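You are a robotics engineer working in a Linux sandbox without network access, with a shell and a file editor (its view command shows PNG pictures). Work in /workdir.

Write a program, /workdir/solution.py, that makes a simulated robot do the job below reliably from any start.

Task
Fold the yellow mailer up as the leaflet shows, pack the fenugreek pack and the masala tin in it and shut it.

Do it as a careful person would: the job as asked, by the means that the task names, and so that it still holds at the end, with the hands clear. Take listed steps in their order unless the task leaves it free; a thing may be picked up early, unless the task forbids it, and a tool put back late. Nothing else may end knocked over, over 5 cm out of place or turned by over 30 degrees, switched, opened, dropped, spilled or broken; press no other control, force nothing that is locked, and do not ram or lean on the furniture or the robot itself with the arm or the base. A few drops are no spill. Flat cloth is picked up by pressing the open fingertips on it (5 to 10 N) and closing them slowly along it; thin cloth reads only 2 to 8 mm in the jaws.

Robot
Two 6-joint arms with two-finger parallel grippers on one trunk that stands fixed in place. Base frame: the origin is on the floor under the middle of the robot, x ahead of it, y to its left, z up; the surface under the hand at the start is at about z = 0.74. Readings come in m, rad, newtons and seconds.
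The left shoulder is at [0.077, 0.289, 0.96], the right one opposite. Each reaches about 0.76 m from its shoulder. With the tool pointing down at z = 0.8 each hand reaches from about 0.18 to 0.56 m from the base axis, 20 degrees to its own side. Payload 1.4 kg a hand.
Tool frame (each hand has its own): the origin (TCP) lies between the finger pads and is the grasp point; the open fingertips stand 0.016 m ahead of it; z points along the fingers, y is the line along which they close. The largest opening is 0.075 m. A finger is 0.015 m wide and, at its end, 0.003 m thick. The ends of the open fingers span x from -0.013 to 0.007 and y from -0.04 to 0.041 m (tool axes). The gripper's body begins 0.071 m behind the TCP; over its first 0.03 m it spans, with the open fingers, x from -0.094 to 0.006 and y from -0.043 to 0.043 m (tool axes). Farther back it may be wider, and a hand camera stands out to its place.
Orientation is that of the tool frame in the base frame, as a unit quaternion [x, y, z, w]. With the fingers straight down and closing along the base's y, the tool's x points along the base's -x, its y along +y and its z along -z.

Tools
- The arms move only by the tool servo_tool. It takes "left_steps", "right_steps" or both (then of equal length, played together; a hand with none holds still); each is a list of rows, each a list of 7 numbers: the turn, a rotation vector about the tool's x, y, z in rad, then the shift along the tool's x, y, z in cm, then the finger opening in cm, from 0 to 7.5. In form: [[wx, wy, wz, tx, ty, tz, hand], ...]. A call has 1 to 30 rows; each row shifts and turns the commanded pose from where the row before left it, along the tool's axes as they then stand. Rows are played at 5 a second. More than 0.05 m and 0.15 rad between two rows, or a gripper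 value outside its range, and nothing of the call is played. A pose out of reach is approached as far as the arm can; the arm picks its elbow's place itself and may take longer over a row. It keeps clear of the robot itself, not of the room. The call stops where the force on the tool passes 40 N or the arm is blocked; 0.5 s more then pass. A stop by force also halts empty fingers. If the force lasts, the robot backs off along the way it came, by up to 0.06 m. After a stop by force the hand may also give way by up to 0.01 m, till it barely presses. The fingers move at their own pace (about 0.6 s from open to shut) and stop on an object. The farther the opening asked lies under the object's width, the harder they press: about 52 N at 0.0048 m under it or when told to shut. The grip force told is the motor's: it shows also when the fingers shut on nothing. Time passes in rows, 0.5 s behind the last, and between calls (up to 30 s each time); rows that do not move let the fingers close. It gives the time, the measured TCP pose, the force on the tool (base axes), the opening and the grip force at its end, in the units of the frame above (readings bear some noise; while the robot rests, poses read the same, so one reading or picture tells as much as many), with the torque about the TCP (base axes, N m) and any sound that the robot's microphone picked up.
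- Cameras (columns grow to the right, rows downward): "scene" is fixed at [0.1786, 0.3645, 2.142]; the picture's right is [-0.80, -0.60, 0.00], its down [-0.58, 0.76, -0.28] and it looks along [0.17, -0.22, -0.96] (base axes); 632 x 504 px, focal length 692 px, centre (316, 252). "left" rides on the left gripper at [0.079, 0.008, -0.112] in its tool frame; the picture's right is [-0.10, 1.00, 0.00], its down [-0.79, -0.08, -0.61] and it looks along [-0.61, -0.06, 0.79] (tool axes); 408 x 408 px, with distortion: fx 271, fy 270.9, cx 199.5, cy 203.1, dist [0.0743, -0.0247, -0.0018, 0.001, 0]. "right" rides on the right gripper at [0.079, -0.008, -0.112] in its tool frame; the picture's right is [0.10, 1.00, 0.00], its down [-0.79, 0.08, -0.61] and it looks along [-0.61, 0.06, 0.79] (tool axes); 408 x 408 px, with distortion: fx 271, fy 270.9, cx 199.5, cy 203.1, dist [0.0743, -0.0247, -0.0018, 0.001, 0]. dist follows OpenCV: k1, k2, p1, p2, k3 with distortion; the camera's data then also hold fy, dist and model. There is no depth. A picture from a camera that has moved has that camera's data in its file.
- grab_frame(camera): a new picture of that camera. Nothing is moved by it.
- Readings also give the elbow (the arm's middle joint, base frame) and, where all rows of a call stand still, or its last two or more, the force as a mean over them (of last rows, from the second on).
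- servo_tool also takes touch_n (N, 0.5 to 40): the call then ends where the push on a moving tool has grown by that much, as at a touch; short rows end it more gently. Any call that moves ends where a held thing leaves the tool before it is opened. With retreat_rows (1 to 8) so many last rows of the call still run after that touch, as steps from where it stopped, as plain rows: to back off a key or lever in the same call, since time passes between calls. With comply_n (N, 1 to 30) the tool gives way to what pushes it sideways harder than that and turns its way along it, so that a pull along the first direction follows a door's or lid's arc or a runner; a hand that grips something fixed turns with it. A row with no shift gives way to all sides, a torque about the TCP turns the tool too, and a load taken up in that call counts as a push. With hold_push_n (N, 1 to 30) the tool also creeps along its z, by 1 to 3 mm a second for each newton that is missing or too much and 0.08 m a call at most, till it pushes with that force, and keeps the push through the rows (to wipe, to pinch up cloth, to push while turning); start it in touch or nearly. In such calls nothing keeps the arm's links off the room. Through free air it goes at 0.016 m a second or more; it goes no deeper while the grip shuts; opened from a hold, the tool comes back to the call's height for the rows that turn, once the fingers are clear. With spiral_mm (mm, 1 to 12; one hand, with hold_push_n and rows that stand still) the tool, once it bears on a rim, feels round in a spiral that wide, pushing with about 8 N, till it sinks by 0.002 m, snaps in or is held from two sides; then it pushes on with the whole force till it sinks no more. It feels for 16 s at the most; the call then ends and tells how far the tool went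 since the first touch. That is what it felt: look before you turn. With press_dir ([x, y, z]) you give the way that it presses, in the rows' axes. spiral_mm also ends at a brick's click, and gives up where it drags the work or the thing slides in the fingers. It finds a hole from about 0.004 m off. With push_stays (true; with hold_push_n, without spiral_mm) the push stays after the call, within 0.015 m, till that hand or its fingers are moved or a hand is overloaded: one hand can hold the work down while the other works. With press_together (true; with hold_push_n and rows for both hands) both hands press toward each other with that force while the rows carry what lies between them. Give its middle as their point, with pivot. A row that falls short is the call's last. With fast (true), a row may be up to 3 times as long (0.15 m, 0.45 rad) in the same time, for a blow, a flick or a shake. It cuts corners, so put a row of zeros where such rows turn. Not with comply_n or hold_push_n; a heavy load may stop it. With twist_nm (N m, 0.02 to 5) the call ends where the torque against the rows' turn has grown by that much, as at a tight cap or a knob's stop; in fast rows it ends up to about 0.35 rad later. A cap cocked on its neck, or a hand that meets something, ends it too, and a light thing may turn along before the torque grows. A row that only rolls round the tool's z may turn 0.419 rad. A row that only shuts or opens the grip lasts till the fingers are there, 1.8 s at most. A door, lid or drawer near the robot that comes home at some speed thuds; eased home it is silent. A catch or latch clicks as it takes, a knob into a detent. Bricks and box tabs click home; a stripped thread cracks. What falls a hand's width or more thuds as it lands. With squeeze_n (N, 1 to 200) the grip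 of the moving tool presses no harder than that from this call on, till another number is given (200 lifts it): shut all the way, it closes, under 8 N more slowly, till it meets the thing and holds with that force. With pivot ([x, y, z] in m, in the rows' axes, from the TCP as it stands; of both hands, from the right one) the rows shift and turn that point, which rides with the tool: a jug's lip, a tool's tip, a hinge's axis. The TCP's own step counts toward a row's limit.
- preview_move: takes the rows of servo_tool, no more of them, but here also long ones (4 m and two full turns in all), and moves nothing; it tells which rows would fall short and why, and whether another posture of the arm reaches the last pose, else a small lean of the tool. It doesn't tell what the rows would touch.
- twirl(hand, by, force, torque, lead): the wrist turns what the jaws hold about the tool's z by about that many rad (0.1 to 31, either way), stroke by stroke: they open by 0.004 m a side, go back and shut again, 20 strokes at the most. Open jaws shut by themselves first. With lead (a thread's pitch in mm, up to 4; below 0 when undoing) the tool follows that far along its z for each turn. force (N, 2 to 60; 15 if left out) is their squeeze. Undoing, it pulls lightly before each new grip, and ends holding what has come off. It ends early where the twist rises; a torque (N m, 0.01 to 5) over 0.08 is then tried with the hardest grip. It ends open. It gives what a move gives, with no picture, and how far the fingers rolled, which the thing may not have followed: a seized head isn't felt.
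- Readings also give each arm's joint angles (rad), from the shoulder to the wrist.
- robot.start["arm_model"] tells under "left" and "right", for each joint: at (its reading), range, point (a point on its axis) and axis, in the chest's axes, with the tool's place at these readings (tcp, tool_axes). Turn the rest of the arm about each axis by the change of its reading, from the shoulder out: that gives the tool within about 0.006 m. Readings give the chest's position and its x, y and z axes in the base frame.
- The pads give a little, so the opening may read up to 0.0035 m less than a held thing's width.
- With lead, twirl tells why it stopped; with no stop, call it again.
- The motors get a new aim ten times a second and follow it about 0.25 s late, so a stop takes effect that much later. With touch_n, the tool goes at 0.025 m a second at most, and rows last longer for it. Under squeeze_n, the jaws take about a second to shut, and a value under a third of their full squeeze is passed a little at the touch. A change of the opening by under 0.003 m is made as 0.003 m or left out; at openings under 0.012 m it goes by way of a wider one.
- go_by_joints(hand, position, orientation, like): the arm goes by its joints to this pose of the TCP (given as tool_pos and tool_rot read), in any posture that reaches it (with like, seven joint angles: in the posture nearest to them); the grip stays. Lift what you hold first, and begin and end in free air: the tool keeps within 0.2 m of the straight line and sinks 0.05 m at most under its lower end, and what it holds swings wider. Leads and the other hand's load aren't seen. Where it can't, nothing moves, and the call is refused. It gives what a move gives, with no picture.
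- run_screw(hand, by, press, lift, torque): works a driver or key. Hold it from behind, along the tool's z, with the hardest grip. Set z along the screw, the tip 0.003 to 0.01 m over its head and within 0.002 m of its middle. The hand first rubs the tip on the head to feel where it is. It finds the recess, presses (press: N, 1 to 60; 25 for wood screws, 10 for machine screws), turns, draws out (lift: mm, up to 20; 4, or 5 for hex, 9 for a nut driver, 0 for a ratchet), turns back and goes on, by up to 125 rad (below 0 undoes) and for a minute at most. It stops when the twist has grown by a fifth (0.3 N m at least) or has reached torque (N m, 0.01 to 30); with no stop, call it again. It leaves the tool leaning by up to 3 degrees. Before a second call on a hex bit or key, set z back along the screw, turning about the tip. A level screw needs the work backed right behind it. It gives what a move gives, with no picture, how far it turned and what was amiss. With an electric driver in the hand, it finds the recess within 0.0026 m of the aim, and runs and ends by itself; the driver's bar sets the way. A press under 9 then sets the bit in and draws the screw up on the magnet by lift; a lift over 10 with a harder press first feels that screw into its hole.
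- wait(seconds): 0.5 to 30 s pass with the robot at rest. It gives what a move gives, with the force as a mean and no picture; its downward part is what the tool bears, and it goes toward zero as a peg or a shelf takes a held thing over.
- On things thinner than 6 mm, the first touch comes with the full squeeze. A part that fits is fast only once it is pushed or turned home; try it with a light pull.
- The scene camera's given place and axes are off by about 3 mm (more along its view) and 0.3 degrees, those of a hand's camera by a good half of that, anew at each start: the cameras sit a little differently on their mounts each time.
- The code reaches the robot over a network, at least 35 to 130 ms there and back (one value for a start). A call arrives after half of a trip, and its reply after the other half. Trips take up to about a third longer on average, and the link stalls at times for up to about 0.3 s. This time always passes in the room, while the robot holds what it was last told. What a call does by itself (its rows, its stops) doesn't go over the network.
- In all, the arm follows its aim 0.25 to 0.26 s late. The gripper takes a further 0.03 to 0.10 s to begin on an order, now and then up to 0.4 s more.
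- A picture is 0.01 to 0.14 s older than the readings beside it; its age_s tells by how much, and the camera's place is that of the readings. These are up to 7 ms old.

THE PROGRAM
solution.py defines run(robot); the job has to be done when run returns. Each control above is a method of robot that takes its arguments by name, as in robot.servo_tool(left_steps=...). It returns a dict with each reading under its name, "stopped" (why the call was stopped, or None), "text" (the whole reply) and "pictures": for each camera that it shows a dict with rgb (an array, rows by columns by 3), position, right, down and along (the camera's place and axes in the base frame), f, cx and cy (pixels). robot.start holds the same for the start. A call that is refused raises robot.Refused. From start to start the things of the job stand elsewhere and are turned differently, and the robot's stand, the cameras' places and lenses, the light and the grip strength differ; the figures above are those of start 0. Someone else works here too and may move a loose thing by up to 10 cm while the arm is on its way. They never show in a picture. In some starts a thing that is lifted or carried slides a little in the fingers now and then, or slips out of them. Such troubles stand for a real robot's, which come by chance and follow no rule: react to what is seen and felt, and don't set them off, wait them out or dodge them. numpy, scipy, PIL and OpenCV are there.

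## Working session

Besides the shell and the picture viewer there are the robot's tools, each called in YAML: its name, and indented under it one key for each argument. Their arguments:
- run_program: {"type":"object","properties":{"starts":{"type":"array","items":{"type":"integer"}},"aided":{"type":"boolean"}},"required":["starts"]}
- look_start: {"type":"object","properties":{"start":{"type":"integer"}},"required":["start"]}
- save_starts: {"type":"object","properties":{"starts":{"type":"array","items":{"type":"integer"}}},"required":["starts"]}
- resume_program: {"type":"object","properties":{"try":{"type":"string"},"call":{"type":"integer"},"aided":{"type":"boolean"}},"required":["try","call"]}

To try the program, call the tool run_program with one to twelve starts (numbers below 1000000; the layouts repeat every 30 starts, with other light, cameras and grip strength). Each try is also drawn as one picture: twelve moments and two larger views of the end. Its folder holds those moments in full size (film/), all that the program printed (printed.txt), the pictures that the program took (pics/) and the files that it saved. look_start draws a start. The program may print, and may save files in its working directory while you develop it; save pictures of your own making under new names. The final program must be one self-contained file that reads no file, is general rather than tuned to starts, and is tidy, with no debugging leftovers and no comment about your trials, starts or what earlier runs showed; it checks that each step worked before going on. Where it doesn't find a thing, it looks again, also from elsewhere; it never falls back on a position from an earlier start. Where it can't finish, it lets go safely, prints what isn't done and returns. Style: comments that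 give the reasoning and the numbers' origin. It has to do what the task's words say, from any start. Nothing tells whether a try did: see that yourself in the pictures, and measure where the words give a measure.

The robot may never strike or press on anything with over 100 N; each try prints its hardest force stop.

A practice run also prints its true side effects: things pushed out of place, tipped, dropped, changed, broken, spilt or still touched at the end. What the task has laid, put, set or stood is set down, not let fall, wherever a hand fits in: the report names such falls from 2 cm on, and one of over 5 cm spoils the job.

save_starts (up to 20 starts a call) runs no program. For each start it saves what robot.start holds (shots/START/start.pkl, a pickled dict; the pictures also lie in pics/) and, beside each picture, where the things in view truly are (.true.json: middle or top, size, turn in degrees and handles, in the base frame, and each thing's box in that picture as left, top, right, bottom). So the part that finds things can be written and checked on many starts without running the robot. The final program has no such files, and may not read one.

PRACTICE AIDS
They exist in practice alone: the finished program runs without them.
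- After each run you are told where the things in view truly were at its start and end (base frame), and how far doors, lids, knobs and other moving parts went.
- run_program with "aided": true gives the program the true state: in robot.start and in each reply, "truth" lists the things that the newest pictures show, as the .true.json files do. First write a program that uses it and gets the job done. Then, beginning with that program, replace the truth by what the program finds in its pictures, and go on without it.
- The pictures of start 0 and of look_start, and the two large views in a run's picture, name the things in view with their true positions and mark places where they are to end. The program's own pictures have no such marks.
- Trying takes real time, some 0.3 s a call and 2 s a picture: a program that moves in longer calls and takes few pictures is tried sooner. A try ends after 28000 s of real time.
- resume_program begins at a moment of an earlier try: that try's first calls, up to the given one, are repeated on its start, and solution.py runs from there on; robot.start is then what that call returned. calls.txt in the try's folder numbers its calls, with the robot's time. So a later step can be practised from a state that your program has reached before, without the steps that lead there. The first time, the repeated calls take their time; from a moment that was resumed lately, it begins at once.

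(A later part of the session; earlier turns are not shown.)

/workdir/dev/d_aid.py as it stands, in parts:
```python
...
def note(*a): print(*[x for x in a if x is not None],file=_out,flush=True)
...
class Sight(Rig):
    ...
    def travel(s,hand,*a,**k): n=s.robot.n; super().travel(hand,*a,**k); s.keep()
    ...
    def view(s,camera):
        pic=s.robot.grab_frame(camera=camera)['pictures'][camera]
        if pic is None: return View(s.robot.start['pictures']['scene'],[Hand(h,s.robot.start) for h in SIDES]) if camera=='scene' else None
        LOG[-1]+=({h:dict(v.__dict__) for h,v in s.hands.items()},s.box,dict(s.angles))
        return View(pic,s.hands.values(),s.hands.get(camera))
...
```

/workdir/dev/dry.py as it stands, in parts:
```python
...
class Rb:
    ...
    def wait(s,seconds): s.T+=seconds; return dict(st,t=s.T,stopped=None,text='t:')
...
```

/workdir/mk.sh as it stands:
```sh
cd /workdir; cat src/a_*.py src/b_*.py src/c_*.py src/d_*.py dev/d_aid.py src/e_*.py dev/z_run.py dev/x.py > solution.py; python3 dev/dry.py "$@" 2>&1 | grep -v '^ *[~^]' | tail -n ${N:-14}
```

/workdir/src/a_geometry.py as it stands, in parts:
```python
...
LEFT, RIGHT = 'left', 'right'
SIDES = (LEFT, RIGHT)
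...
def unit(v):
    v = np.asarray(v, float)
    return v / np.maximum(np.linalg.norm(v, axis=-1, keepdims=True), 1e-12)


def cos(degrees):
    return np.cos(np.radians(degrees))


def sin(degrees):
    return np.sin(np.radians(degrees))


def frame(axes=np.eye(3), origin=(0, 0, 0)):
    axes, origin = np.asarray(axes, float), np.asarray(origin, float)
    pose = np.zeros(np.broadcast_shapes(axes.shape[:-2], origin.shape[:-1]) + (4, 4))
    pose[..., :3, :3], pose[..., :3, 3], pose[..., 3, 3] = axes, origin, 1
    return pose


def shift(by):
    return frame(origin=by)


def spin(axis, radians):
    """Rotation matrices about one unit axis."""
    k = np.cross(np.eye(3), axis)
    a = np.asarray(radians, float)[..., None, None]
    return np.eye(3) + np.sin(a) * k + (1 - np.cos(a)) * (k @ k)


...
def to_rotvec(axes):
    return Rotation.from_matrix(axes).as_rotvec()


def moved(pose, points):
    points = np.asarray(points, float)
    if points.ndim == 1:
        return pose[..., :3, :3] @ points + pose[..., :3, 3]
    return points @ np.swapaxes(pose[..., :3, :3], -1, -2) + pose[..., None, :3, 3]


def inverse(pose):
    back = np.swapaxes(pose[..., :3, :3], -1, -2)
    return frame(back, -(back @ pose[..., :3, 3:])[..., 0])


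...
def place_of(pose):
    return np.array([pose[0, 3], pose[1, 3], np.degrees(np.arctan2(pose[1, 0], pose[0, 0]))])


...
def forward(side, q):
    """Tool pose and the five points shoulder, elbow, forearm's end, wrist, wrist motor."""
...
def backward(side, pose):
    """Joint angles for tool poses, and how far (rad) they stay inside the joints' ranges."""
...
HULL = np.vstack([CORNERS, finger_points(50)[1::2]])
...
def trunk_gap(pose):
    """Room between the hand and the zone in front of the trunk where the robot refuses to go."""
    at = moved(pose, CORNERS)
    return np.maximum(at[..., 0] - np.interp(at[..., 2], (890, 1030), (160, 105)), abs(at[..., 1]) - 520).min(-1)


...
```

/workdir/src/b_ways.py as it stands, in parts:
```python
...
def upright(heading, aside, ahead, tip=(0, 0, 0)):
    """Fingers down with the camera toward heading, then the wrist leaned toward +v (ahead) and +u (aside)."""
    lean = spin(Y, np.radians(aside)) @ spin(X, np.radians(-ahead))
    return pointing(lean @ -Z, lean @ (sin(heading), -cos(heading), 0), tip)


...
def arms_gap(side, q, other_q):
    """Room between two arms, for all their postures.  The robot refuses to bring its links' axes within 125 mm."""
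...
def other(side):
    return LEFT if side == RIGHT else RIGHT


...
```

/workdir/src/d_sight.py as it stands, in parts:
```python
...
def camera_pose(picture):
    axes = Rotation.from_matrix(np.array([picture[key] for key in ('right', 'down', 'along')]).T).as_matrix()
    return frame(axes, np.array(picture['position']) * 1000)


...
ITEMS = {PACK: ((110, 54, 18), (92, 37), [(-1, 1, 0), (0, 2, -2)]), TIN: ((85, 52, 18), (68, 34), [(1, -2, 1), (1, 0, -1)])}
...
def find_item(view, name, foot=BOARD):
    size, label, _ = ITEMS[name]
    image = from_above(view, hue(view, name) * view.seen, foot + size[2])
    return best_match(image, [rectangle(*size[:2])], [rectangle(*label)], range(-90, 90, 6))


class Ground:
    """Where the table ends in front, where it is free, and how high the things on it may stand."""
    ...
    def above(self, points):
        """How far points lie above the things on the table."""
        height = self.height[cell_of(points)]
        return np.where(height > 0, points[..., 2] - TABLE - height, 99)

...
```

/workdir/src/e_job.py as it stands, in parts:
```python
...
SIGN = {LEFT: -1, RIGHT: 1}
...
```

```bash
cd /workdir; cat dev/d_aid.py dev/z_run.py dev/x.py dev/dry.py dev/lab.py dev/feas.py dev/card.py o.sh; ls runs | tail -12; nproc
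```

```text
# ---- development stand-in for the sight layer: box pose and angles from the truth
import sys,os,glob,pickle
sys.path.insert(0,'/workdir/dev')
import card as _card, vis0 as _vis
np.set_printoptions(precision=1,suppress=True,linewidth=170)
_out=open('out.txt','w'); LOG=[]
def note(*a): print(*[x for x in a if x is not None],file=_out,flush=True)
def _short(n): return ''.join(w[0] for w in n.split()).upper()
def _old(n): return {'flap':'TF','floor':'B'}.get(n,_short(n.replace('wing','lid wing')))
class Spy:
    def __init__(s,robot): s.r=robot; s.start=robot.start; s.Refused=robot.Refused; s.n=0; s.ang={}; s.things={}; s.box=None; s.tilt=None; s.take(robot.start); s.last=robot.start
    def take(s,r):
        for t in r.get('truth',[]):
            k=t['name'].replace('yellow mailer ','').replace('lid wing','wing').replace('tuck ',''); s.things[k]=t
            if 'now' in t: s.ang[k]=t['now']
            if k=='yellow mailer': s.box=lying(t['centre'][0]*1000,t['centre'][1]*1000,t['yaw']); s.tilt=t.get('tilt'); s.z=t['centre'][2]*1000
    def __getattr__(s,k):
        def call(**kw):
            r=getattr(s.r,k)(**kw); s.n+=1; s.take(r)
            if k=='grab_frame': LOG.append((s.n,kw['camera'],{a:b for a,b in s.last.items() if a!='pictures'},r,dict(s.ang),s.box))
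            else:
                s.last=r; extra=[l for l in r['text'].split('\n') if not l.startswith(('t:','left_','right_','left joints','right joints','chest','stops so'))]
                if extra or r['stopped']: note(s.n,'!!',extra)
            return r
        return call
class Sight(Rig):
    loud=True; said={}
    def keep(s):
        os.makedirs('st',exist_ok=True); d={k:v for k,v in s.__dict__.items() if k not in('robot','hands','ground')}
        if getattr(s,'dry',0): return
        if s.ground is not None and not os.path.exists('ground.pkl'+str(id(s.ground))): open('ground.pkl'+str(id(s.ground)),'w'); pickle.dump(s.ground.__dict__,open('st/ground.pkl','wb'))
        pickle.dump((d,{h:v.__dict__ for h,v in s.hands.items()},(s.robot.ang,s.robot.things)),open('st/%d.pkl'%s.robot.n,'wb'))
    def load(s,run,call,start='*'):
        d,hs,(a,t)=pickle.load(open(glob.glob('/workdir/runs/%03d_start%s'%(run,start))[0]+'/st/%d.pkl'%call,'rb')); s.__dict__.update(d)
        s.ground=Ground.__new__(Ground); s.ground.__dict__.update(pickle.load(open(glob.glob('/workdir/runs/%03d_start%s'%(run,start))[0]+'/st/ground.pkl','rb')))
        for h in hs: s.hands[h].__dict__.update(hs[h])
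        s.robot.ang=dict(a); s.robot.things=t; s.robot.n=call; s.robot.box=s.box; s.robot.take(s.robot.start); s.said={}
    def tell(s,P): z=-P[:3,2]; return '[%.0f %.0f %.0f h%.0f l%.0f,%.0f]'%(*moved(P,TIP),np.degrees(np.arctan2(P[1,0],P[0,0])),np.degrees(np.arcsin(z[0])),np.degrees(np.arcsin(z[1])))
    def news(s):
        r=s.robot; o=[]; d=place_of(inverse(s.box)@r.box)
        if abs(d).max()>1.6: o.append('B(%.0f %.0f %.0f)'%tuple(d))
        if getattr(r,'tilt',None): o.append('tilt%s'%r.tilt)
        ch={k:v for k,v in r.ang.items() if abs(v-s.said.get(k,0))>1.5}; s.said={**s.said,**ch}
        return ' '.join(o+['%s=%.0f'%(_old(k),v) for k,v in ch.items()])
    fine=0; snap=()
    def move(s,hand,stops,*a,**k):
        if s.fine and len(stops)>4 and not getattr(s,'dry',0):
            for i in range(0,len(stops),s.fine):
                s.move(hand,stops[i:i+s.fine],*a,**{**k,'hold':0})
                for c in s.snap: s.robot.grab_frame(camera=hand.side if c=='w' else c)
            return
        try: super().move(hand,stops,*a,**k)
        finally:
            s.keep(); n=s.news()
            if (s.loud and not getattr(s,'dry',0)) or '=' in n: note(s.robot.n,hand.side[0],'%.0f %.0f %.0f'%tuple(moved(s.at(hand),TIP)),'F %.0f %.0f %.0f'%tuple(hand.force@s.box[:3,:3]),'w%.0f'%hand.width,n)
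    def travel(s,hand,*a,**k): n=s.robot.n; super().travel(hand,*a,**k); s.keep()
    def route(s,hand,end,opening):
        try: return super().route(hand,end,opening)
        except Trouble:
            th=moved(s.box,cloud(s.angles)); th=th[th[:,2]>TABLE+4]
            for q,w in((hand.goal,hand.opening),(end,opening)):
                P,pt=forward(hand.side,q); loc=moved(inverse(hand.true(P)),th)
                note(' route',s.tell(inverse(s.box)@P),'room %.0f body %.0f finger %.0f links %.0f trunk %.0f joint %.0f arms %.0f'%(s.room(hand,q,th,w),body_gap(loc).min(),finger_gap(loc,w).min(),cKDTree(th).query(bones(pt)[6:])[0].min()-40,trunk_gap(P)+15,np.minimum(q-LOW,HIGH-q).min()*300,arms_gap(hand.side,q,s.hands[other(hand.side)].q)))
            raise
    def wait(s,t): super().wait(t); s.keep()
    def view(s,camera):
        pic=s.robot.grab_frame(camera=camera)['pictures'][camera]
        if pic is None: return View(s.robot.start['pictures']['scene'],[Hand(h,s.robot.start) for h in SIDES]) if camera=='scene' else None
        LOG[-1]+=({h:dict(v.__dict__) for h,v in s.hands.items()},s.box,dict(s.angles))
        return View(pic,s.hands.values(),s.hands.get(camera))
    def survey(s):
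        s.view('scene')
        if getattr(s,'dry',0): s.robot.box=s.box; s.robot.ang.update(s.angles)
        n=s.news(); s.box=s.robot.box; s.angles={k:v for k,v in s.robot.ang.items()}
        for h in s.hands.values(): s.look(h,True)
        s.keep(); note(s.robot.n,'== t=%.0f'%s.robot.last['t'],place_of(s.box),n)
    def look(s,hand,far=False):
        v=s.view(hand.side)
        if v is None: return
        s.box=s.robot.box
        cam=v.picture; first=not hand.seats
        if hand.width>60:
            e=seat_of(v)
            if e is not None: hand.seats.append(e); hand.seat=np.median(hand.seats,axis=0)
        M=inverse(hand.read_pose)@camera_pose(cam); Rt,pt=M[:3,:3],M[:3,3]+hand.seat; P=s.at(hand); ang={_old(k):v for k,v in s.robot.ang.items()}
        def model(x): Rn=from_rotvec(np.radians(x[:3]))@P[:3,:3]; return Rn@Rt,P[:3,3]+x[3:6]+Rn@pt,ang
        x,sc,good,al,sd,dbg=_card.fit(cam,model,[3 if first else 1.5]*3+[6]*3,(40,30)*first+(24,16,10,6,4,3,3),v.yellow,v.seen)
        if good.sum()>.5*al.sum():
            Rb=s.box[:3,:3]; hand.offset=hand.offset+Rb@x[3:]; hand.twist=Rb@from_rotvec(np.radians(x[:3]))@Rb.T@hand.twist; s.keep()
        if first or good.sum()<.6*al.sum() or abs(x[3:]).max()>12: note(s.robot.n,'look',hand.side[0],x,'sd%.1f'%sd[3:].max(),'%d/%d'%(good.sum(),al.sum()),hand.seat if first else None)
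    def play(s,hand,rows,*a,**k):
        super().play(hand,rows,*a,**k)
        if getattr(s,'hist',None) is not None: s.hist.append(((hand.goal-hand.q)@levers(hand.side,hand.q,TIP)@s.box[:3,:3]*1000).round().astype(int).tolist())
    def settle(s,hand,*a,**k):
        s.hist=[((hand.goal-hand.q)@levers(hand.side,hand.q,TIP)@s.box[:3,:3]*1000).round().astype(int).tolist()]; super().settle(hand,*a,**k)
        if len(s.hist)>2: note(s.robot.n,'settle',str(s.hist).replace(' ',''))
        s.hist=None
def run(robot):
    g=Job(Spy(robot))
    try: main(g)
    except Trouble as e: note('TROUBLE',e); g.keep()
    finally: pickle.dump((robot.start,LOG),open('log.pkl','wb'))
DRY={'front wall not lifted':{FRONT:39},'front wall not up':{FRONT:86},'left inner wall not lifted':{'left inner wall':26},'right inner wall not lifted':{'right inner wall':26},
 'lid not up':{BACK:69,'lid':4},'back wall not up':{BACK:87},'left front ear not in':{'left front ear':82},'right front ear not in':{'right front ear':82},
 'left back ear not in':{'left back ear':82,BACK:79},'right back ear not in':{'right back ear':82},'back wall leans':{BACK:86},
 'right wall not locked':{'right outer wall':90,'right wall top':90,'right inner wall':90,'right front ear':90,'right back ear':90},
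 'left wall not locked':{'left outer wall':90,'left wall top':90,'left inner wall':90,'left front ear':90,'left back ear':90}}
_until=Job.until
def until(g,done,act,what,*a):
    def act2(i):
        act(i)
        if getattr(g,'dry',0): g.angles.update(DRY.get(what) or ({'right wing':25} if i==0 else {BACK:46,'right wing':6})); g.robot.ang.update(g.angles)
    _until(g,done,act2,what,*a)
Job.until=until
def main(g):
    g.loud=False
    g.get_bearings()
    if getattr(g,'dry',0) and g.ground.edge==258: g.ground.edge=196
    note('edge',g.ground.edge)
    g.raise_walls(); g.fold_ears(); g.lock_sides()
# dry run: an ideal robot; the card does not move
import sys,os,pickle,runpy,glob,time,numpy as np
os.makedirs('/tmp/dry%s'%sys.argv[1:2][0:1].__repr__().strip("[]'"),exist_ok=True); os.chdir('/tmp/dry%s'%sys.argv[1:2].__repr__().strip("[]'")); sys.path.insert(0,'/workdir')
from util import load
G=runpy.run_path('/workdir/solution.py'); st,tr=load(int(sys.argv[1]) if len(sys.argv)>1 else 19); st['truth']=[]
class Rb:
    start=st; Refused=Exception; T=0
    def servo_tool(s,**k): s.T+=.2*len(k.get('left_steps') or k.get('right_steps'))+.7; return dict(st,t=s.T,stopped=None,text='t:')
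    def wait(s,seconds): s.T+=seconds; return dict(st,t=s.T,stopped=None,text='t:')
    def grab_frame(s,camera): return {'pictures':{camera:None}}
def heard(s,r):
    for h in s.hands.values(): h.q=h.goal; h.read_pose=G['forward'](h.side,h.q)[0]; h.width=max(h.opening,3)
G['Rig'].heard=heard; G['Sight'].loud=False; G['Sight'].dry=True; rb=Rb(); t=time.time(); g=G['Job'](G['Spy'](rb))
try: G['main'](g); ok='dry ok'
except G['Trouble'] as e: ok='TROUBLE %s'%e
print(''.join(l for l in open('out.txt') if '==' not in l and ' F ' not in l),end=''); print(ok,'%.0f s sim, %.0f s cpu'%(rb.T,time.time()-t))
import sys,time,pickle,glob,os; sys.path[:0]=['/workdir/dev','/workdir']
exec(''.join(open('/workdir/src/'+f).read() for f in('a_geometry.py','b_ways.py','c_motion.py','d_sight.py')))
np.set_printoptions(precision=1,suppress=True,linewidth=170)
def logs(run,start='*'): return pickle.load(open(glob.glob('/workdir/runs/%03d_start%s'%(run,start))[0]+'/log.pkl','rb'))[1]
def mkview(l,raw=False,seat=None):
    n,c,rd,r,ang,box=l[:6]; H={h:Hand(h,rd) for h in SIDES}
    if len(l)>6:
        for h in H:
            for k in('seat',) if raw else l[6][h]: H[h].__dict__[k]=l[6][h][k]
    if seat is not None and c in H: H[c].seat=seat[c]
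    return View(r['pictures'][c],H.values(),H.get(c))
def draw(f,k,zoom=1,crop=None):
    v=f.views[k]; P=f.panels(); own,spots,across,inside=f.edges(k,P); im=v.picture['rgb'][...,::-1].copy(); im=(255*(im/255.)**.8).astype(np.uint8); im[v.seen<.5]//=2
    q=project(v.picture,moved(inverse(f.camera(k)),carried(P,own,spots))); o=np.zeros(2)
    if not v.rider:
        c=project(v.picture,moved(inverse(f.camera(k)),P[0,:3,3]+(30,0,30))); zoom=408/(v.picture['f']/np.linalg.norm(P[0,:3,3]-v.pose[:3,3])*560); o=204-c*zoom
    elif zoom!=1: o=204-q.mean(0)*zoom
    im=cv2.warpAffine(im,np.array([[zoom,0,o[0]],[0,zoom,o[1]]],float),(408,408),flags=cv2.INTER_CUBIC)
    if len(own):
        found,clear,_,_=f.measure(k,P,(own,spots,across,inside),2)
        for p,a,b,i in zip(q*zoom+o,found,clear,inside): cv2.circle(im,tuple(p.round().astype(int).tolist()),1,((255,0,0) if i else (0,160,0)) if b>.5 and abs(a)<1.5 else (0,0,255),-1)
    return im
def sheet(ims,nc=4):
    ims=list(ims)
    while len(ims)%nc and len(ims)>nc: ims.append(ims[0]*0)
    cv2.imwrite('/workdir/v/a.png',np.vstack([np.hstack(ims[k:k+nc]) for k in range(0,len(ims),nc)]))
import sys,time
exec(open('/workdir/src/a_geometry.py').read()+open('/workdir/src/b_ways.py').read())
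np.set_printoptions(precision=1,suppress=True,linewidth=170)
class Free:
    edge=0
    def above(s,p): return p[...,2]*0+99
def fmap(title,work,hold=None,yaws=(-105,-90,-70),xs=(330,365,400),ys=(0,80,160,240,320)):
    t=time.time(); o=[]
    for x in xs:
        o.append('  '.join(''.join((lambda b:'.' if b is None else (str.upper if b[0]>1.2 else str.lower)(b[1][0]))(choose(lying(x,y,yaw),Free(),work,hold)) for y in ys) for yaw in yaws))
    print('%-22s n=%d/%s room %.0f'%(title,len(work.room),hold and len(hold.room),work.room.max(initial=-9)),' | '.join(o),'%.1fs'%((time.time()-t)/len(xs)/len(ys)/len(yaws)),flush=True)
FLOOR=[(u,v,0) for u in(-80,-40,0,40,80) for v in(-30,25)]
WALLS=[(u,v,.5) for u in(-135,135) for v in(-25,20)]
if __name__=='__main__':
    print('blocks: x 330|365|400; groups: yaw -105 -90 -70; chars: y 0..320')
    A={}; FW='front wall'; BW='back wall'
    fmap('FW bite',bite_ways(FW,A,(-60,-35,35,60),63,(FW,)))
    fmap('FW twist',pinch_ways(FW,[{FW:39},{FW:135}],{FW:70}))
    A={FW:79}; T=(BW,'left back ear','right back ear')
    for a in(0,14,25): fmap('BW bite %d'%a,bite_ways(BW,{**A,BW:a},(-111,111),59.5,T))
    fmap('rod 1',rod_ways({**A,BW:20},100),hold_ways([{**A,BW:a} for a in(20,70,100)],FLOOR))
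    fmap('rod 2',rod_ways({**A,BW:40},140),hold_ways([{**A,BW:a} for a in(40,90,115,140)],FLOOR+WALLS))
    A[BW]=79
    for n in('left front ear','right front ear','left back ear','right back ear'):
        t=time.time(); P=[dict(A),{**A,n:135}]; w=pinch_ways(n,P); h=hold_ways([between(P,p) for p in(0,.5,1)],FLOOR); print('%.1f'%(time.time()-t),end=' '); fmap(n,w,h); A[n]=78
def why(options,stages,top=6):
    rows=[]
    for poses,c,d in options:
        r=[];o=[]
        for P,(ang,op,tch) in zip(poses,stages):
            pts=cloud(ang); k=pts[:,2]>2; loc=moved(inverse(P),pts[k]); pn=DOT_PANEL[k]; fr=~np.isin(pn,[INDEX[n] for n in tch])
            b=body_gap(loc)-4.5; f=np.where(fr,finger_gap(loc,op)-1.5,99); t=moved(P,CORNERS)[:,2].min()-6
            m=min(b.min(),f.min(),t); r.append(m); sh=lambda n:''.join(w[0] for w in n.split())
            o.append('%.0f'%m+('' if m>8 else 'T' if m==t else 'b:'+sh(NAMES[pn[b.argmin()]]) if m==b.min() else 'f:'+sh(NAMES[pn[f.argmin()]])))
        rows.append((min(r),o,d))
    for m,o,d in sorted(rows,key=lambda r:-r[0])[:top]:
        print('  ',*o,*( (moved(d,TIP)[:2].round(),'dir %.0f'%np.degrees(np.arctan2(d[1,2],d[0,2])),'cam %.0f'%np.degrees(np.arctan2(d[1,0],d[0,0]))) if isinstance(d,np.ndarray) else (d,)))
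def spy():
    f=Ways.__init__
    def init(self,*a): self.raw=a[:2]; f(self,*a)
    Ways.__init__=init
spy()
import numpy as np, cv2
from kin0 import *
rad=np.radians
def unit(v): v=np.asarray(v,float); return v/np.maximum(np.linalg.norm(v,axis=-1,keepdims=True),1e-12)
def both(h): return h+[(-u,v) for u,v in h[::-1]]
EAR=[(100,66),(153,66),(157,70),(157,106),(133,119),(100,122)]
PAN={'B':(None,None,None,both([(103.2,-61.5),(103.2,61.5)])),
 'FW':('B',(0,-61.5),(0,-1),both([(100,-61.5),(100,-124.5)])),
 'BW':('B',(0,61.5),(0,1),both([(100,61.5),(100,125)])),
 'L':('BW',(0,125),(0,1),both([(92,125),(92,243)])),
 'TF':('L',(0,243),(0,1),both([(87,243),(87,280),(81,294),(67,300)]))}
for n,s in(('R',1),('L',-1)):
    m=lambda P:[(s*u,v) for u,v in P]
    PAN[n+'FE']=('FW',(s*100,-94),(s,0),m([(u,-v) for u,v in EAR])); PAN[n+'BE']=('BW',(s*100,94),(s,0),m(EAR))
    PAN[n+'OW']=('B',(s*103.2,0),(s,0),m([(103.2,-61.5),(166.3,-61.5),(166.3,61.5),(103.2,61.5)]))
    PAN[n+'WT']=(n+'OW',(s*166.3,0),(s,0),m([(166.3,-58.5),(173,-58.5),(173,58.5),(166.3,58.5)]))
    PAN[n+'IW']=(n+'WT',(s*173,0),(s,0),m([(173,-58.5),(235,-56),(235,56),(173,58.5)]))
    PAN[n+'LW']=('L',(s*92,198),(s,0),m([(92,125),(110,135),(130,156),(146,180),(146,217),(92,236)]))
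NAMES=list(PAN)
def ccw(P):
    P=np.array(P,float); e=np.roll(P,-1,0); return P if (P[:,0]*e[:,1]-P[:,1]*e[:,0]).sum()>0 else P[::-1]
POLY={k:ccw(v[3]) for k,v in PAN.items()}
SLOTS=[ccw([(su*94,sv*18),(su*100,sv*18),(su*100,sv*45),(su*94,sv*45)])[::-1] for su in(1,-1) for sv in(1,-1)]
def frames(ang):
    T={}
    for k,(par,p,o,_) in PAN.items():
        if par is None: T[k]=(np.eye(3),np.zeros(3)); continue
        R=rv(np.array([o[1],-o[0],0])*rad(ang.get(k,0))); p=np.array([*p,0.]); Rp,tp=T[par]; T[k]=(Rp@R,tp+Rp@(p-R@p))
    return np.array([T[k][0] for k in NAMES]),np.array([T[k][1] for k in NAMES])
def at(ang,k,u,v,w=0): R,t=frames(ang); i=NAMES.index(k); return R[i]@[u,v,w]+t[i]
def outline(d=4):
    P=[];N=[];I=[]
    for i,poly in [(i,POLY[k]) for i,k in enumerate(NAMES)]+[(0,s) for s in SLOTS]:
        for a,b in zip(poly,np.roll(poly,-1,0)):
            l=np.linalg.norm(b-a); n=int(l/d); t=(b-a)/l
            for f in (np.arange(n)+.5)/n:
                p=a+(b-a)*f
                if NAMES[i]=='FW' and abs(p[0])<12 and p[1]<-100: continue
                if NAMES[i][1:]=='IW' and abs(p[0])>234 and 16<abs(p[1])<47: continue
                P.append([*p,0]); N.append([t[1],-t[0],0]); I.append(i)
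    return np.array(P),np.array(N),np.array(I)
EP,EN,EI=outline()
SIDE={k:(lambda e:(np.c_[e[:,1],-e[:,0]],(np.c_[e[:,1],-e[:,0]]*P).sum(1)))(unit(np.roll(P,-1,0)-P)) for k,P in POLY.items()}
def hits(T,eye,D,grow=0):
    "distance along each ray to each panel, inf where it misses"
    out=np.full((len(D),len(NAMES)),np.inf)
    for i,k in enumerate(NAMES):
        e=(eye-T[1][i])@T[0][i]; d=D@T[0][i]; s=(1.5*np.sign(e[2])-e[2])/np.where(abs(d[:,2])<1e-9,1e-9,d[:,2]); X=e[:2]+d[:,:2]*s[:,None]
        ok=(s>0)&(X@SIDE[k][0].T-SIDE[k][1]<grow).all(1); out[ok,i]=s[ok]
    return out
def project(cam,d):
    z=np.maximum(d[...,2],1e-3); x=d[...,0]/z;y=d[...,1]/z
    if cam.get('dist') is not None:
        k1,k2,p1,p2,k3=cam['dist']; r2=np.minimum(x*x+y*y,1.6); g=1+k1*r2+k2*r2*r2+k3*r2**3
        x,y=x*g+2*p1*x*y+p2*(r2+2*x*x), y*g+p1*(r2+2*y*y)+2*p2*x*y
    return np.stack([cam['f']*x+cam['cx'],cam.get('fy',cam['f'])*y+cam['cy']],-1)
def yellowness(rgb):
    c=cv2.GaussianBlur(rgb.astype(np.float32),(0,0),.6); r,g,b=c[...,0],c[...,1],c[...,2]
    return np.clip((np.minimum(r,g*1.25)-b)/(np.maximum(r,g)*.6+90),0,1)
def sample(img,q,border=0): q=np.asarray(q,np.float32); return cv2.remap(img,q[...,0],q[...,1],cv2.INTER_LINEAR,borderValue=border)
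def fit(cam,model,sig,reach,Y,seen,x=None):
    """model(x) -> (camera axes, camera place, angles) in the box frame; sig: prior spread of x; reach: search widths in px"""
    x=np.zeros(len(sig)) if x is None else np.array(x,float); sig=np.array(sig,float)
    def pix(x,P,I):
        Rc,pc,ang=model(x); R,t=frames(ang); return project(cam,(np.einsum('nij,nj->ni',R[I],P)+t[I]-pc)@Rc)
    for it,r in enumerate(reach):
        if it%2==0:
            Rc,pc,ang=model(x); T=frames(ang); R,t=T[0][EI],T[1][EI]
            side=np.sign(((pc-t)*R[:,:,2]).sum(1)); P=EP+np.outer(side,[0,0,1.5]); X=np.einsum('nij,nj->ni',R,P)+t; D=unit(X-pc)
            N=np.einsum('nij,nj->ni',R,EN); out=unit(np.cross(np.cross(R[:,:,2],N),D)); out*=np.sign((out*N).sum(1))[:,None]
            H=np.minimum(hits(T,pc,unit(D+out*1.2/cam['f'])),hits(T,pc,unit(D+out*3/cam['f']))); H[np.arange(len(H)),EI]=np.inf
            q=project(cam,D@Rc); k=np.isinf(H.min(1))&(D@Rc[:,2]>.6)&(abs((D*R[:,:,2]).sum(1))>.08)
            k[k]=sample(seen,q[k][None])[0]>.9 if k.any() else []
            if k.sum()<8: return x,0,np.zeros(len(NAMES),int),np.zeros(len(NAMES),int),sig,None
            P,I=P[k],EI[k]; n=unit(project(cam,(D+out*1e-3)[k]@Rc)-q[k])
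        q=pix(x,P,I); s=np.arange(-r-1,r+1.1,.5); S=q[:,None]+n[:,None]*s[None,:,None]
        pr=sample(Y,S); v=sample(seen,S)>.9; g=(pr[:,:-4]-pr[:,4:])*v[:,:-4]*v[:,4:]*(pr[:,4:]<.45); sm=s[2:-2]; ii=np.arange(len(q))
        j=np.clip(np.argmax(np.minimum(g,.3+.05*g)*np.exp(-.5*(sm/r)**2),1),1,len(sm)-2)
        for _ in range(2): j=np.clip(j+np.argmax(np.c_[g[ii,j-1],g[ii,j],g[ii,j+1]],1)-1,1,len(sm)-2)
        a,b,c=g[ii,j-1],g[ii,j],g[ii,j+1]; off=sm[j]+.5*np.clip(.5*(a-c)/np.minimum(a-2*b+c,-1e-6),-1,1); ok=b>.12
        J=np.array([((pix(x+d,P,I)-q)*n).sum(1) for d in np.diag(sig*.01)]).T*100; c=max(.6,r/5); dx=np.zeros(len(x))
        for m in(4,2,1,1,1):
            w=ok/(1+((off-J@dx)/c/m)**2)/(c*3)**2; A=J.T@(J*w[:,None])+np.eye(len(x)); dx=np.linalg.solve(A,J.T@(w*off)-x/sig)
        x=x+dx*sig; res=off-J@dx
    good=ok&(abs(res)<1.5)
    return x,good.sum()-.3*(~good).sum(),np.bincount(I[good],minlength=len(NAMES)),np.bincount(I,minlength=len(NAMES)),np.sqrt(np.diag(np.linalg.inv(A)))*sig,(q,good)
SEC=[(16,-2,6,3),(4,-13,6,3.5),(-19,-30,7,7.5),(-43,-46,8,17),(-60,-80,8,24)]
def block(x0,x1,y0,y1,z0,z1): return np.array([(x,y,z) for x in(x0,x1) for y in(y0,y1) for z in(z0,z1)],float)
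def hand_parts(w):
    o=[np.array([(x,s*(w/2+y),z) for z,x0,x1,t in(a,b) for x in(x0,x1) for y in(0,t)],float) for s in(1,-1) for a,b in zip(SEC,SEC[1:])]
    return o+[block(-94,8,-45,45,-101,-60)]
def own_mask(cam,Rm,pm,w):
    m=np.zeros(cam['rgb'].shape[:2],np.uint8)
    for V in hand_parts(w): cv2.fillConvexPoly(m,cv2.convexHull(project(cam,(V-pm)@Rm).round().astype(np.int32)),1)
    m[300:]=1
    return 1-cv2.dilate(m,np.ones((15,15),np.uint8)).astype(np.float32)
cat $(ls -d /workdir/runs/*|tail -1)/out.txt
059_start49
059_start79
060_start19
061_start19
062_start19
063_start19
064_start10
064_start13
064_start19
064_start2
064_start21
064_start5
2
```

View /workdir/start0/pics/000_scene.png

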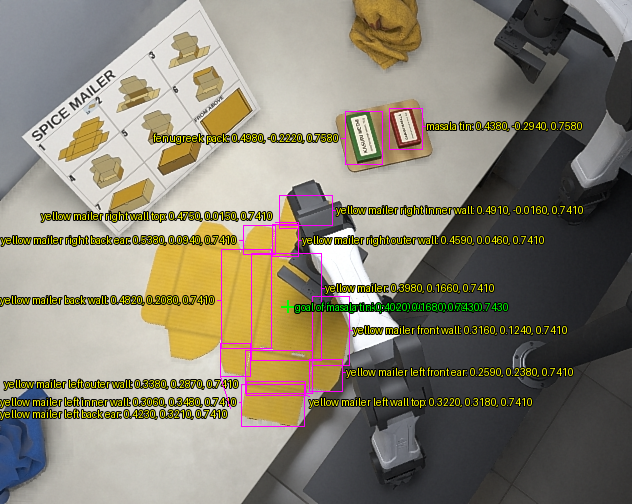

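```bash
cd /workdir; head -30 runs/064_start19/out.txt | cut -c1-420; ls runs/064_start19; cat dev/fitc.py | head -20; grep -l preview runs/*/calls.txt | head; cat util.py
```

```text
8 look l [ 1.  -0.9  2.1 -1.3  2.2  0.8] sd5.4 56/80 [1.4 0.2 5. ]
9 look r [-0.2  2.  -2.1 -1.6 -1.3  1.5] sd4.3 64/96 [ 1.9 -0.7  0.2]
9 == t=12 [354.  83. -92.] B(-3 6 -0)
edge 188.0
-- front wall not lifted 0
plan 1.79 left room 33 [-60 -88 14 h-176 l-12,20]
14 settle [[2,5,2],[4,3,2],[0,-1,0]]
16 !! ["left hand out of reach, approached as far as the arm can: row 2 (row 2: the arm would meet the robot's body; short by 0.007 m and 0.017 rad)"]
TROUBLE the left arm was stopped: None
17 !! ["left hand out of reach, approached as far as the arm can: row 1 (row 1: the arm would meet the robot's body; short by 0.003 m and 0.017 rad)"]
21 == t=24 [356.  90. -93.] B(-7 2 -1)
-- front wall not lifted 1
plan 1.74 left room 33 [-60 -88 14 h-176 l-12,20]
22 !! ["left hand out of reach, approached as far as the arm can: row 8 (row 8: the arm would meet the robot's body; short by 0.011 m and 0.017 rad)"]
TROUBLE the left arm was stopped: None
28 == t=32 [356.  85. -92.] B(5 0 1)
-- front wall not lifted 2
plan 1.77 left room 33 [-60 -88 14 h-176 l-12,20]
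35 settle [[-7,16,0],[-5,7,2],[4,-9,2],[1,-3,2],[0,1,2]]
37 !! ["left hand out of reach, approached as far as the arm can: row 2 (row 2: the arm would meet the robot's body; short by 0.005 m and 0.017 rad)"]
TROUBLE the left arm was stopped: None
43 == t=49 [365.  85. -93.] B(-0 9 -1)
-- front wall not lifted 3
plan 1.65 left room 33 [-60 -88 14 h-176 l-12,20]
50 settle [[56,26,-3],[35,21,2],[-79,-7,-23],[-5,3,4],[4,2,4]]
52 !! ["left hand out of reach, approached as far as the arm can: row 1 (row 1: the arm would meet the robot's body; short by 0.013 m and 0.07 rad)"]
TROUBLE the left arm was stopped: None
58 == t=66 [386.  14. -85.] B(53 17 3)
TROUBLE front wall not lifted
calls.txt
film
film.png
ground.pkl140384873289376
ground.pkl140384873374544
log.pkl
out.txt
pics
printed.txt
solution.py
st
import pickle,re
from kin0 import *
from scipy.optimize import least_squares
np.set_printoptions(precision=3,suppress=True,linewidth=170)
D=pickle.load(open('/workdir/runs/022_start19/D.pkl','rb'))
st=pickle.load(open('/workdir/shots/19/start.pkl','rb'))
K={h:Kin(st['arm_model'][h],np.array([0,0,.96])) for h in('left','right')}
S=[]
for fx,mv,P,Rr,ps,gr,o in D:
    m=re.search(r'\(row (\d+): the arm would meet the other arm; short by ([\d.]+)',o)
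    if not m or int(m[1])==1 or not o.startswith(mv): continue
    i=int(m[1])-1; d=(ps[1]-ps[0])/.011; p=ps[i]-d*float(m[2])
    E={}
    for h,pp in((fx,P),(mv,p)):
        q=K[h].ik(pp,Rr[h],K[h].at)[0]; E[h]=K[h].fk(q,True)
    S.append((E,gr))
print(len(S))
def segd(a,b,c,d):
    t=np.linspace(0,1,25); X=a[:,None]+(b-a)[:,None]*t[None,:,None]
    e=(d-c)[:,None]; s=np.clip(((X-c[:,None])*e).sum(2)/((e*e).sum(2)+1e-12),0,1)
runs/004_start19/calls.txt
runs/021_start19/calls.txt
runs/022_start19/calls.txt
runs/033_start19/calls.txt
import json,pickle,cv2,numpy as np
def load(s):
    st=pickle.load(open(f'/workdir/shots/{s}/start.pkl','rb'))
    tr={}
    for c in ['left','right','scene']:
        for t in json.load(open(f'/workdir/shots/{s}/pics/000_{c}.true.json'))['things']: tr[t['name']]=t
    return st,tr
def project(cam,P):
    P=np.asarray(P,float); d=P-np.array(cam['position'])
    x=d@np.array(cam['right']); y=d@np.array(cam['down']); z=d@np.array(cam['along'])
    x=x/z;y=y/z
    if cam.get('dist') is not None:
        k1,k2,p1,p2,k3=cam['dist']; r2=x*x+y*y
        g=1+k1*r2+k2*r2*r2+k3*r2**3
        x,y=x*g+2*p1*x*y+p2*(r2+2*x*x), y*g+p1*(r2+2*y*y)+2*p2*x*y
    return np.stack([cam['f']*x+cam['cx'],cam.get('fy',cam['f'])*y+cam['cy']],-1)
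def boxframe(tr):
    a=np.array(tr['yellow mailer left inner wall']['pivot'])-np.array(tr['yellow mailer right inner wall']['pivot']) if 'yellow mailer left inner wall' in tr and 'yellow mailer right inner wall' in tr else None
    yaw=np.radians(tr['yellow mailer']['yaw']) if a is None else np.arctan2(-a[1],-a[0])
    c=np.array(tr['yellow mailer']['centre'])
    return c,yaw
def rectify(cam,c,yaw,z,xr=(-.27,.27),yr=(-.16,.34),res=0.0005,rgb=None):
    u=np.arange(xr[0],xr[1],res); v=np.arange(yr[1],yr[0],-res)
    U,V=np.meshgrid(u,v)
    P=np.stack([c[0]+U*np.cos(yaw)-V*np.sin(yaw),c[1]+U*np.sin(yaw)+V*np.cos(yaw),U*0+z],-1)
    q=project(cam,P).astype(np.float32)
    return cv2.remap(cam['rgb'] if rgb is None else rgb,q[...,0],q[...,1],cv2.INTER_CUBIC)
```

```bash
cd /workdir; cp dev/x.py dev/x_main.py; cat > dev/x.py <<'EOF'
def aimed(eye,target,roll,row=19):
    "tool pose whose camera is at eye with the target row degrees from the tool's z"
    d=unit(target-eye); y=unit(np.cross(Z,d)); R=np.array([np.cross(y,d),y,d]).T
    R=R@spin(Z,np.radians(roll))@spin(Y,np.radians(row))
    return frame(R,eye)@shift((-79,0,112))
def main(g):
    g.loud=False; rnd=np.random.default_rng(1)
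    g.eye=camera_pose(g.robot.start['pictures']['scene'])[:3,3]
    v=g.view('scene'); g.box=g.robot.box; g.ground=Ground(v,g.box,[find_item(v,n)[1] for n in ITEMS])
    far={s:frame(spin(Z,np.radians(-SIGN[s]*60))@upright(180,0,0)[:3,:3],(250,-SIGN[s]*600,950)) for s in SIDES}
    for s in SIDES: g.travel(g.hands[s],far[s],75)
    g.view('scene')
    for s in SIDES:
        h=g.hands[s]; n=0
        for _ in range(20000):
            t=moved(g.box,(rnd.uniform(-60,60),rnd.uniform(-30,130),0)); a=rnd.uniform(0,360); e=rnd.uniform(25,85)
            P=aimed(t+rnd.uniform(230,330)*np.array([cos(a)*cos(e),sin(a)*cos(e),sin(e)]),t,rnd.uniform(-180,180))
            q,m=backward(s,P)
            if m<.12 or trunk_gap(P)<70 or moved(P,HULL)[:,2].min()<790 or g.ground.above(moved(P,HULL)).min()<20 or arms_gap(s,q,g.hands[other(s)].q)<40 or P[0,3]<290 or P[2,2]>-.2: continue
            try: g.travel(h,P,75); g.wait(.5); g.view(s)
            except Trouble as e: note(e)
            n+=1
            if n==30: break
        g.travel(h,far[s],75)
    if getattr(g,'dry',0) or abs(place_of(g.box)[1]-83)>9: return
    D=[]; s=LEFT; h=g.hands[s]
    g.travel(h,upright(180,0,0,(380,200,860)),75); A=forward(s,h.aim)[0]
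    while len(D)<500:
        P=upright(rnd.uniform(0,360),*rnd.normal(0,25,2),(rnd.uniform(120,330),rnd.uniform(-150,520),rnd.uniform(745,900)))
        q,m=backward(s,P)
        if m<.03 or abs(q-h.aim).max()>2: continue
        rows=[]; B=A
        for qq in np.linspace(h.aim,q,6)[1:]:
            C=forward(s,qq)[0]; d=inverse(B)@C; rows.append([*map(float,to_rotvec(d[:3,:3])),*map(float,d[:3,3]/10),7.5]); B=C
        D.append((np.linspace(h.aim,q,6),g.robot.r.preview_move(left_steps=rows)['text']))
    pickle.dump(D,open('D.pkl','wb'))
EOF
sh mk.sh 19
```

```text
Traceback (most recent call last):
  File "/workdir/dev/dry.py", line 14, in <module>
    try: G['main'](g); ok='dry ok'
  File "/workdir/solution.py", line 1528, in main
    v=g.view('scene'); g.box=g.robot.box; g.ground=Ground(v,g.box,[find_item(v,n)[1] for n in ITEMS])
  File "/workdir/solution.py", line 941, in __init__
    blank = cv2.dilate(footprint(OUTLINE.values(), place_of(box)), disc(3))
  File "/workdir/solution.py", line 79, in place_of
    return np.array([pose[0, 3], pose[1, 3], np.degrees(np.arctan2(pose[1, 0], pose[0, 0]))])
TypeError: 'NoneType' object is not subscriptable
```

```bash
cd /workdir; sed -i "s/v=g.view('scene'); g.box=g.robot.box;/v=g.view('scene'); g.box=lying(*find_blank(v)[1]) if g.robot.box is None else g.robot.box;/" dev/x.py; sh mk.sh 19; sh mk.sh 0; sh mk.sh 10
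```

```text
dry ok 282 s sim, 3 s cpu
dry ok 297 s sim, 3 s cpu
dry ok 316 s sim, 3 s cpu
```

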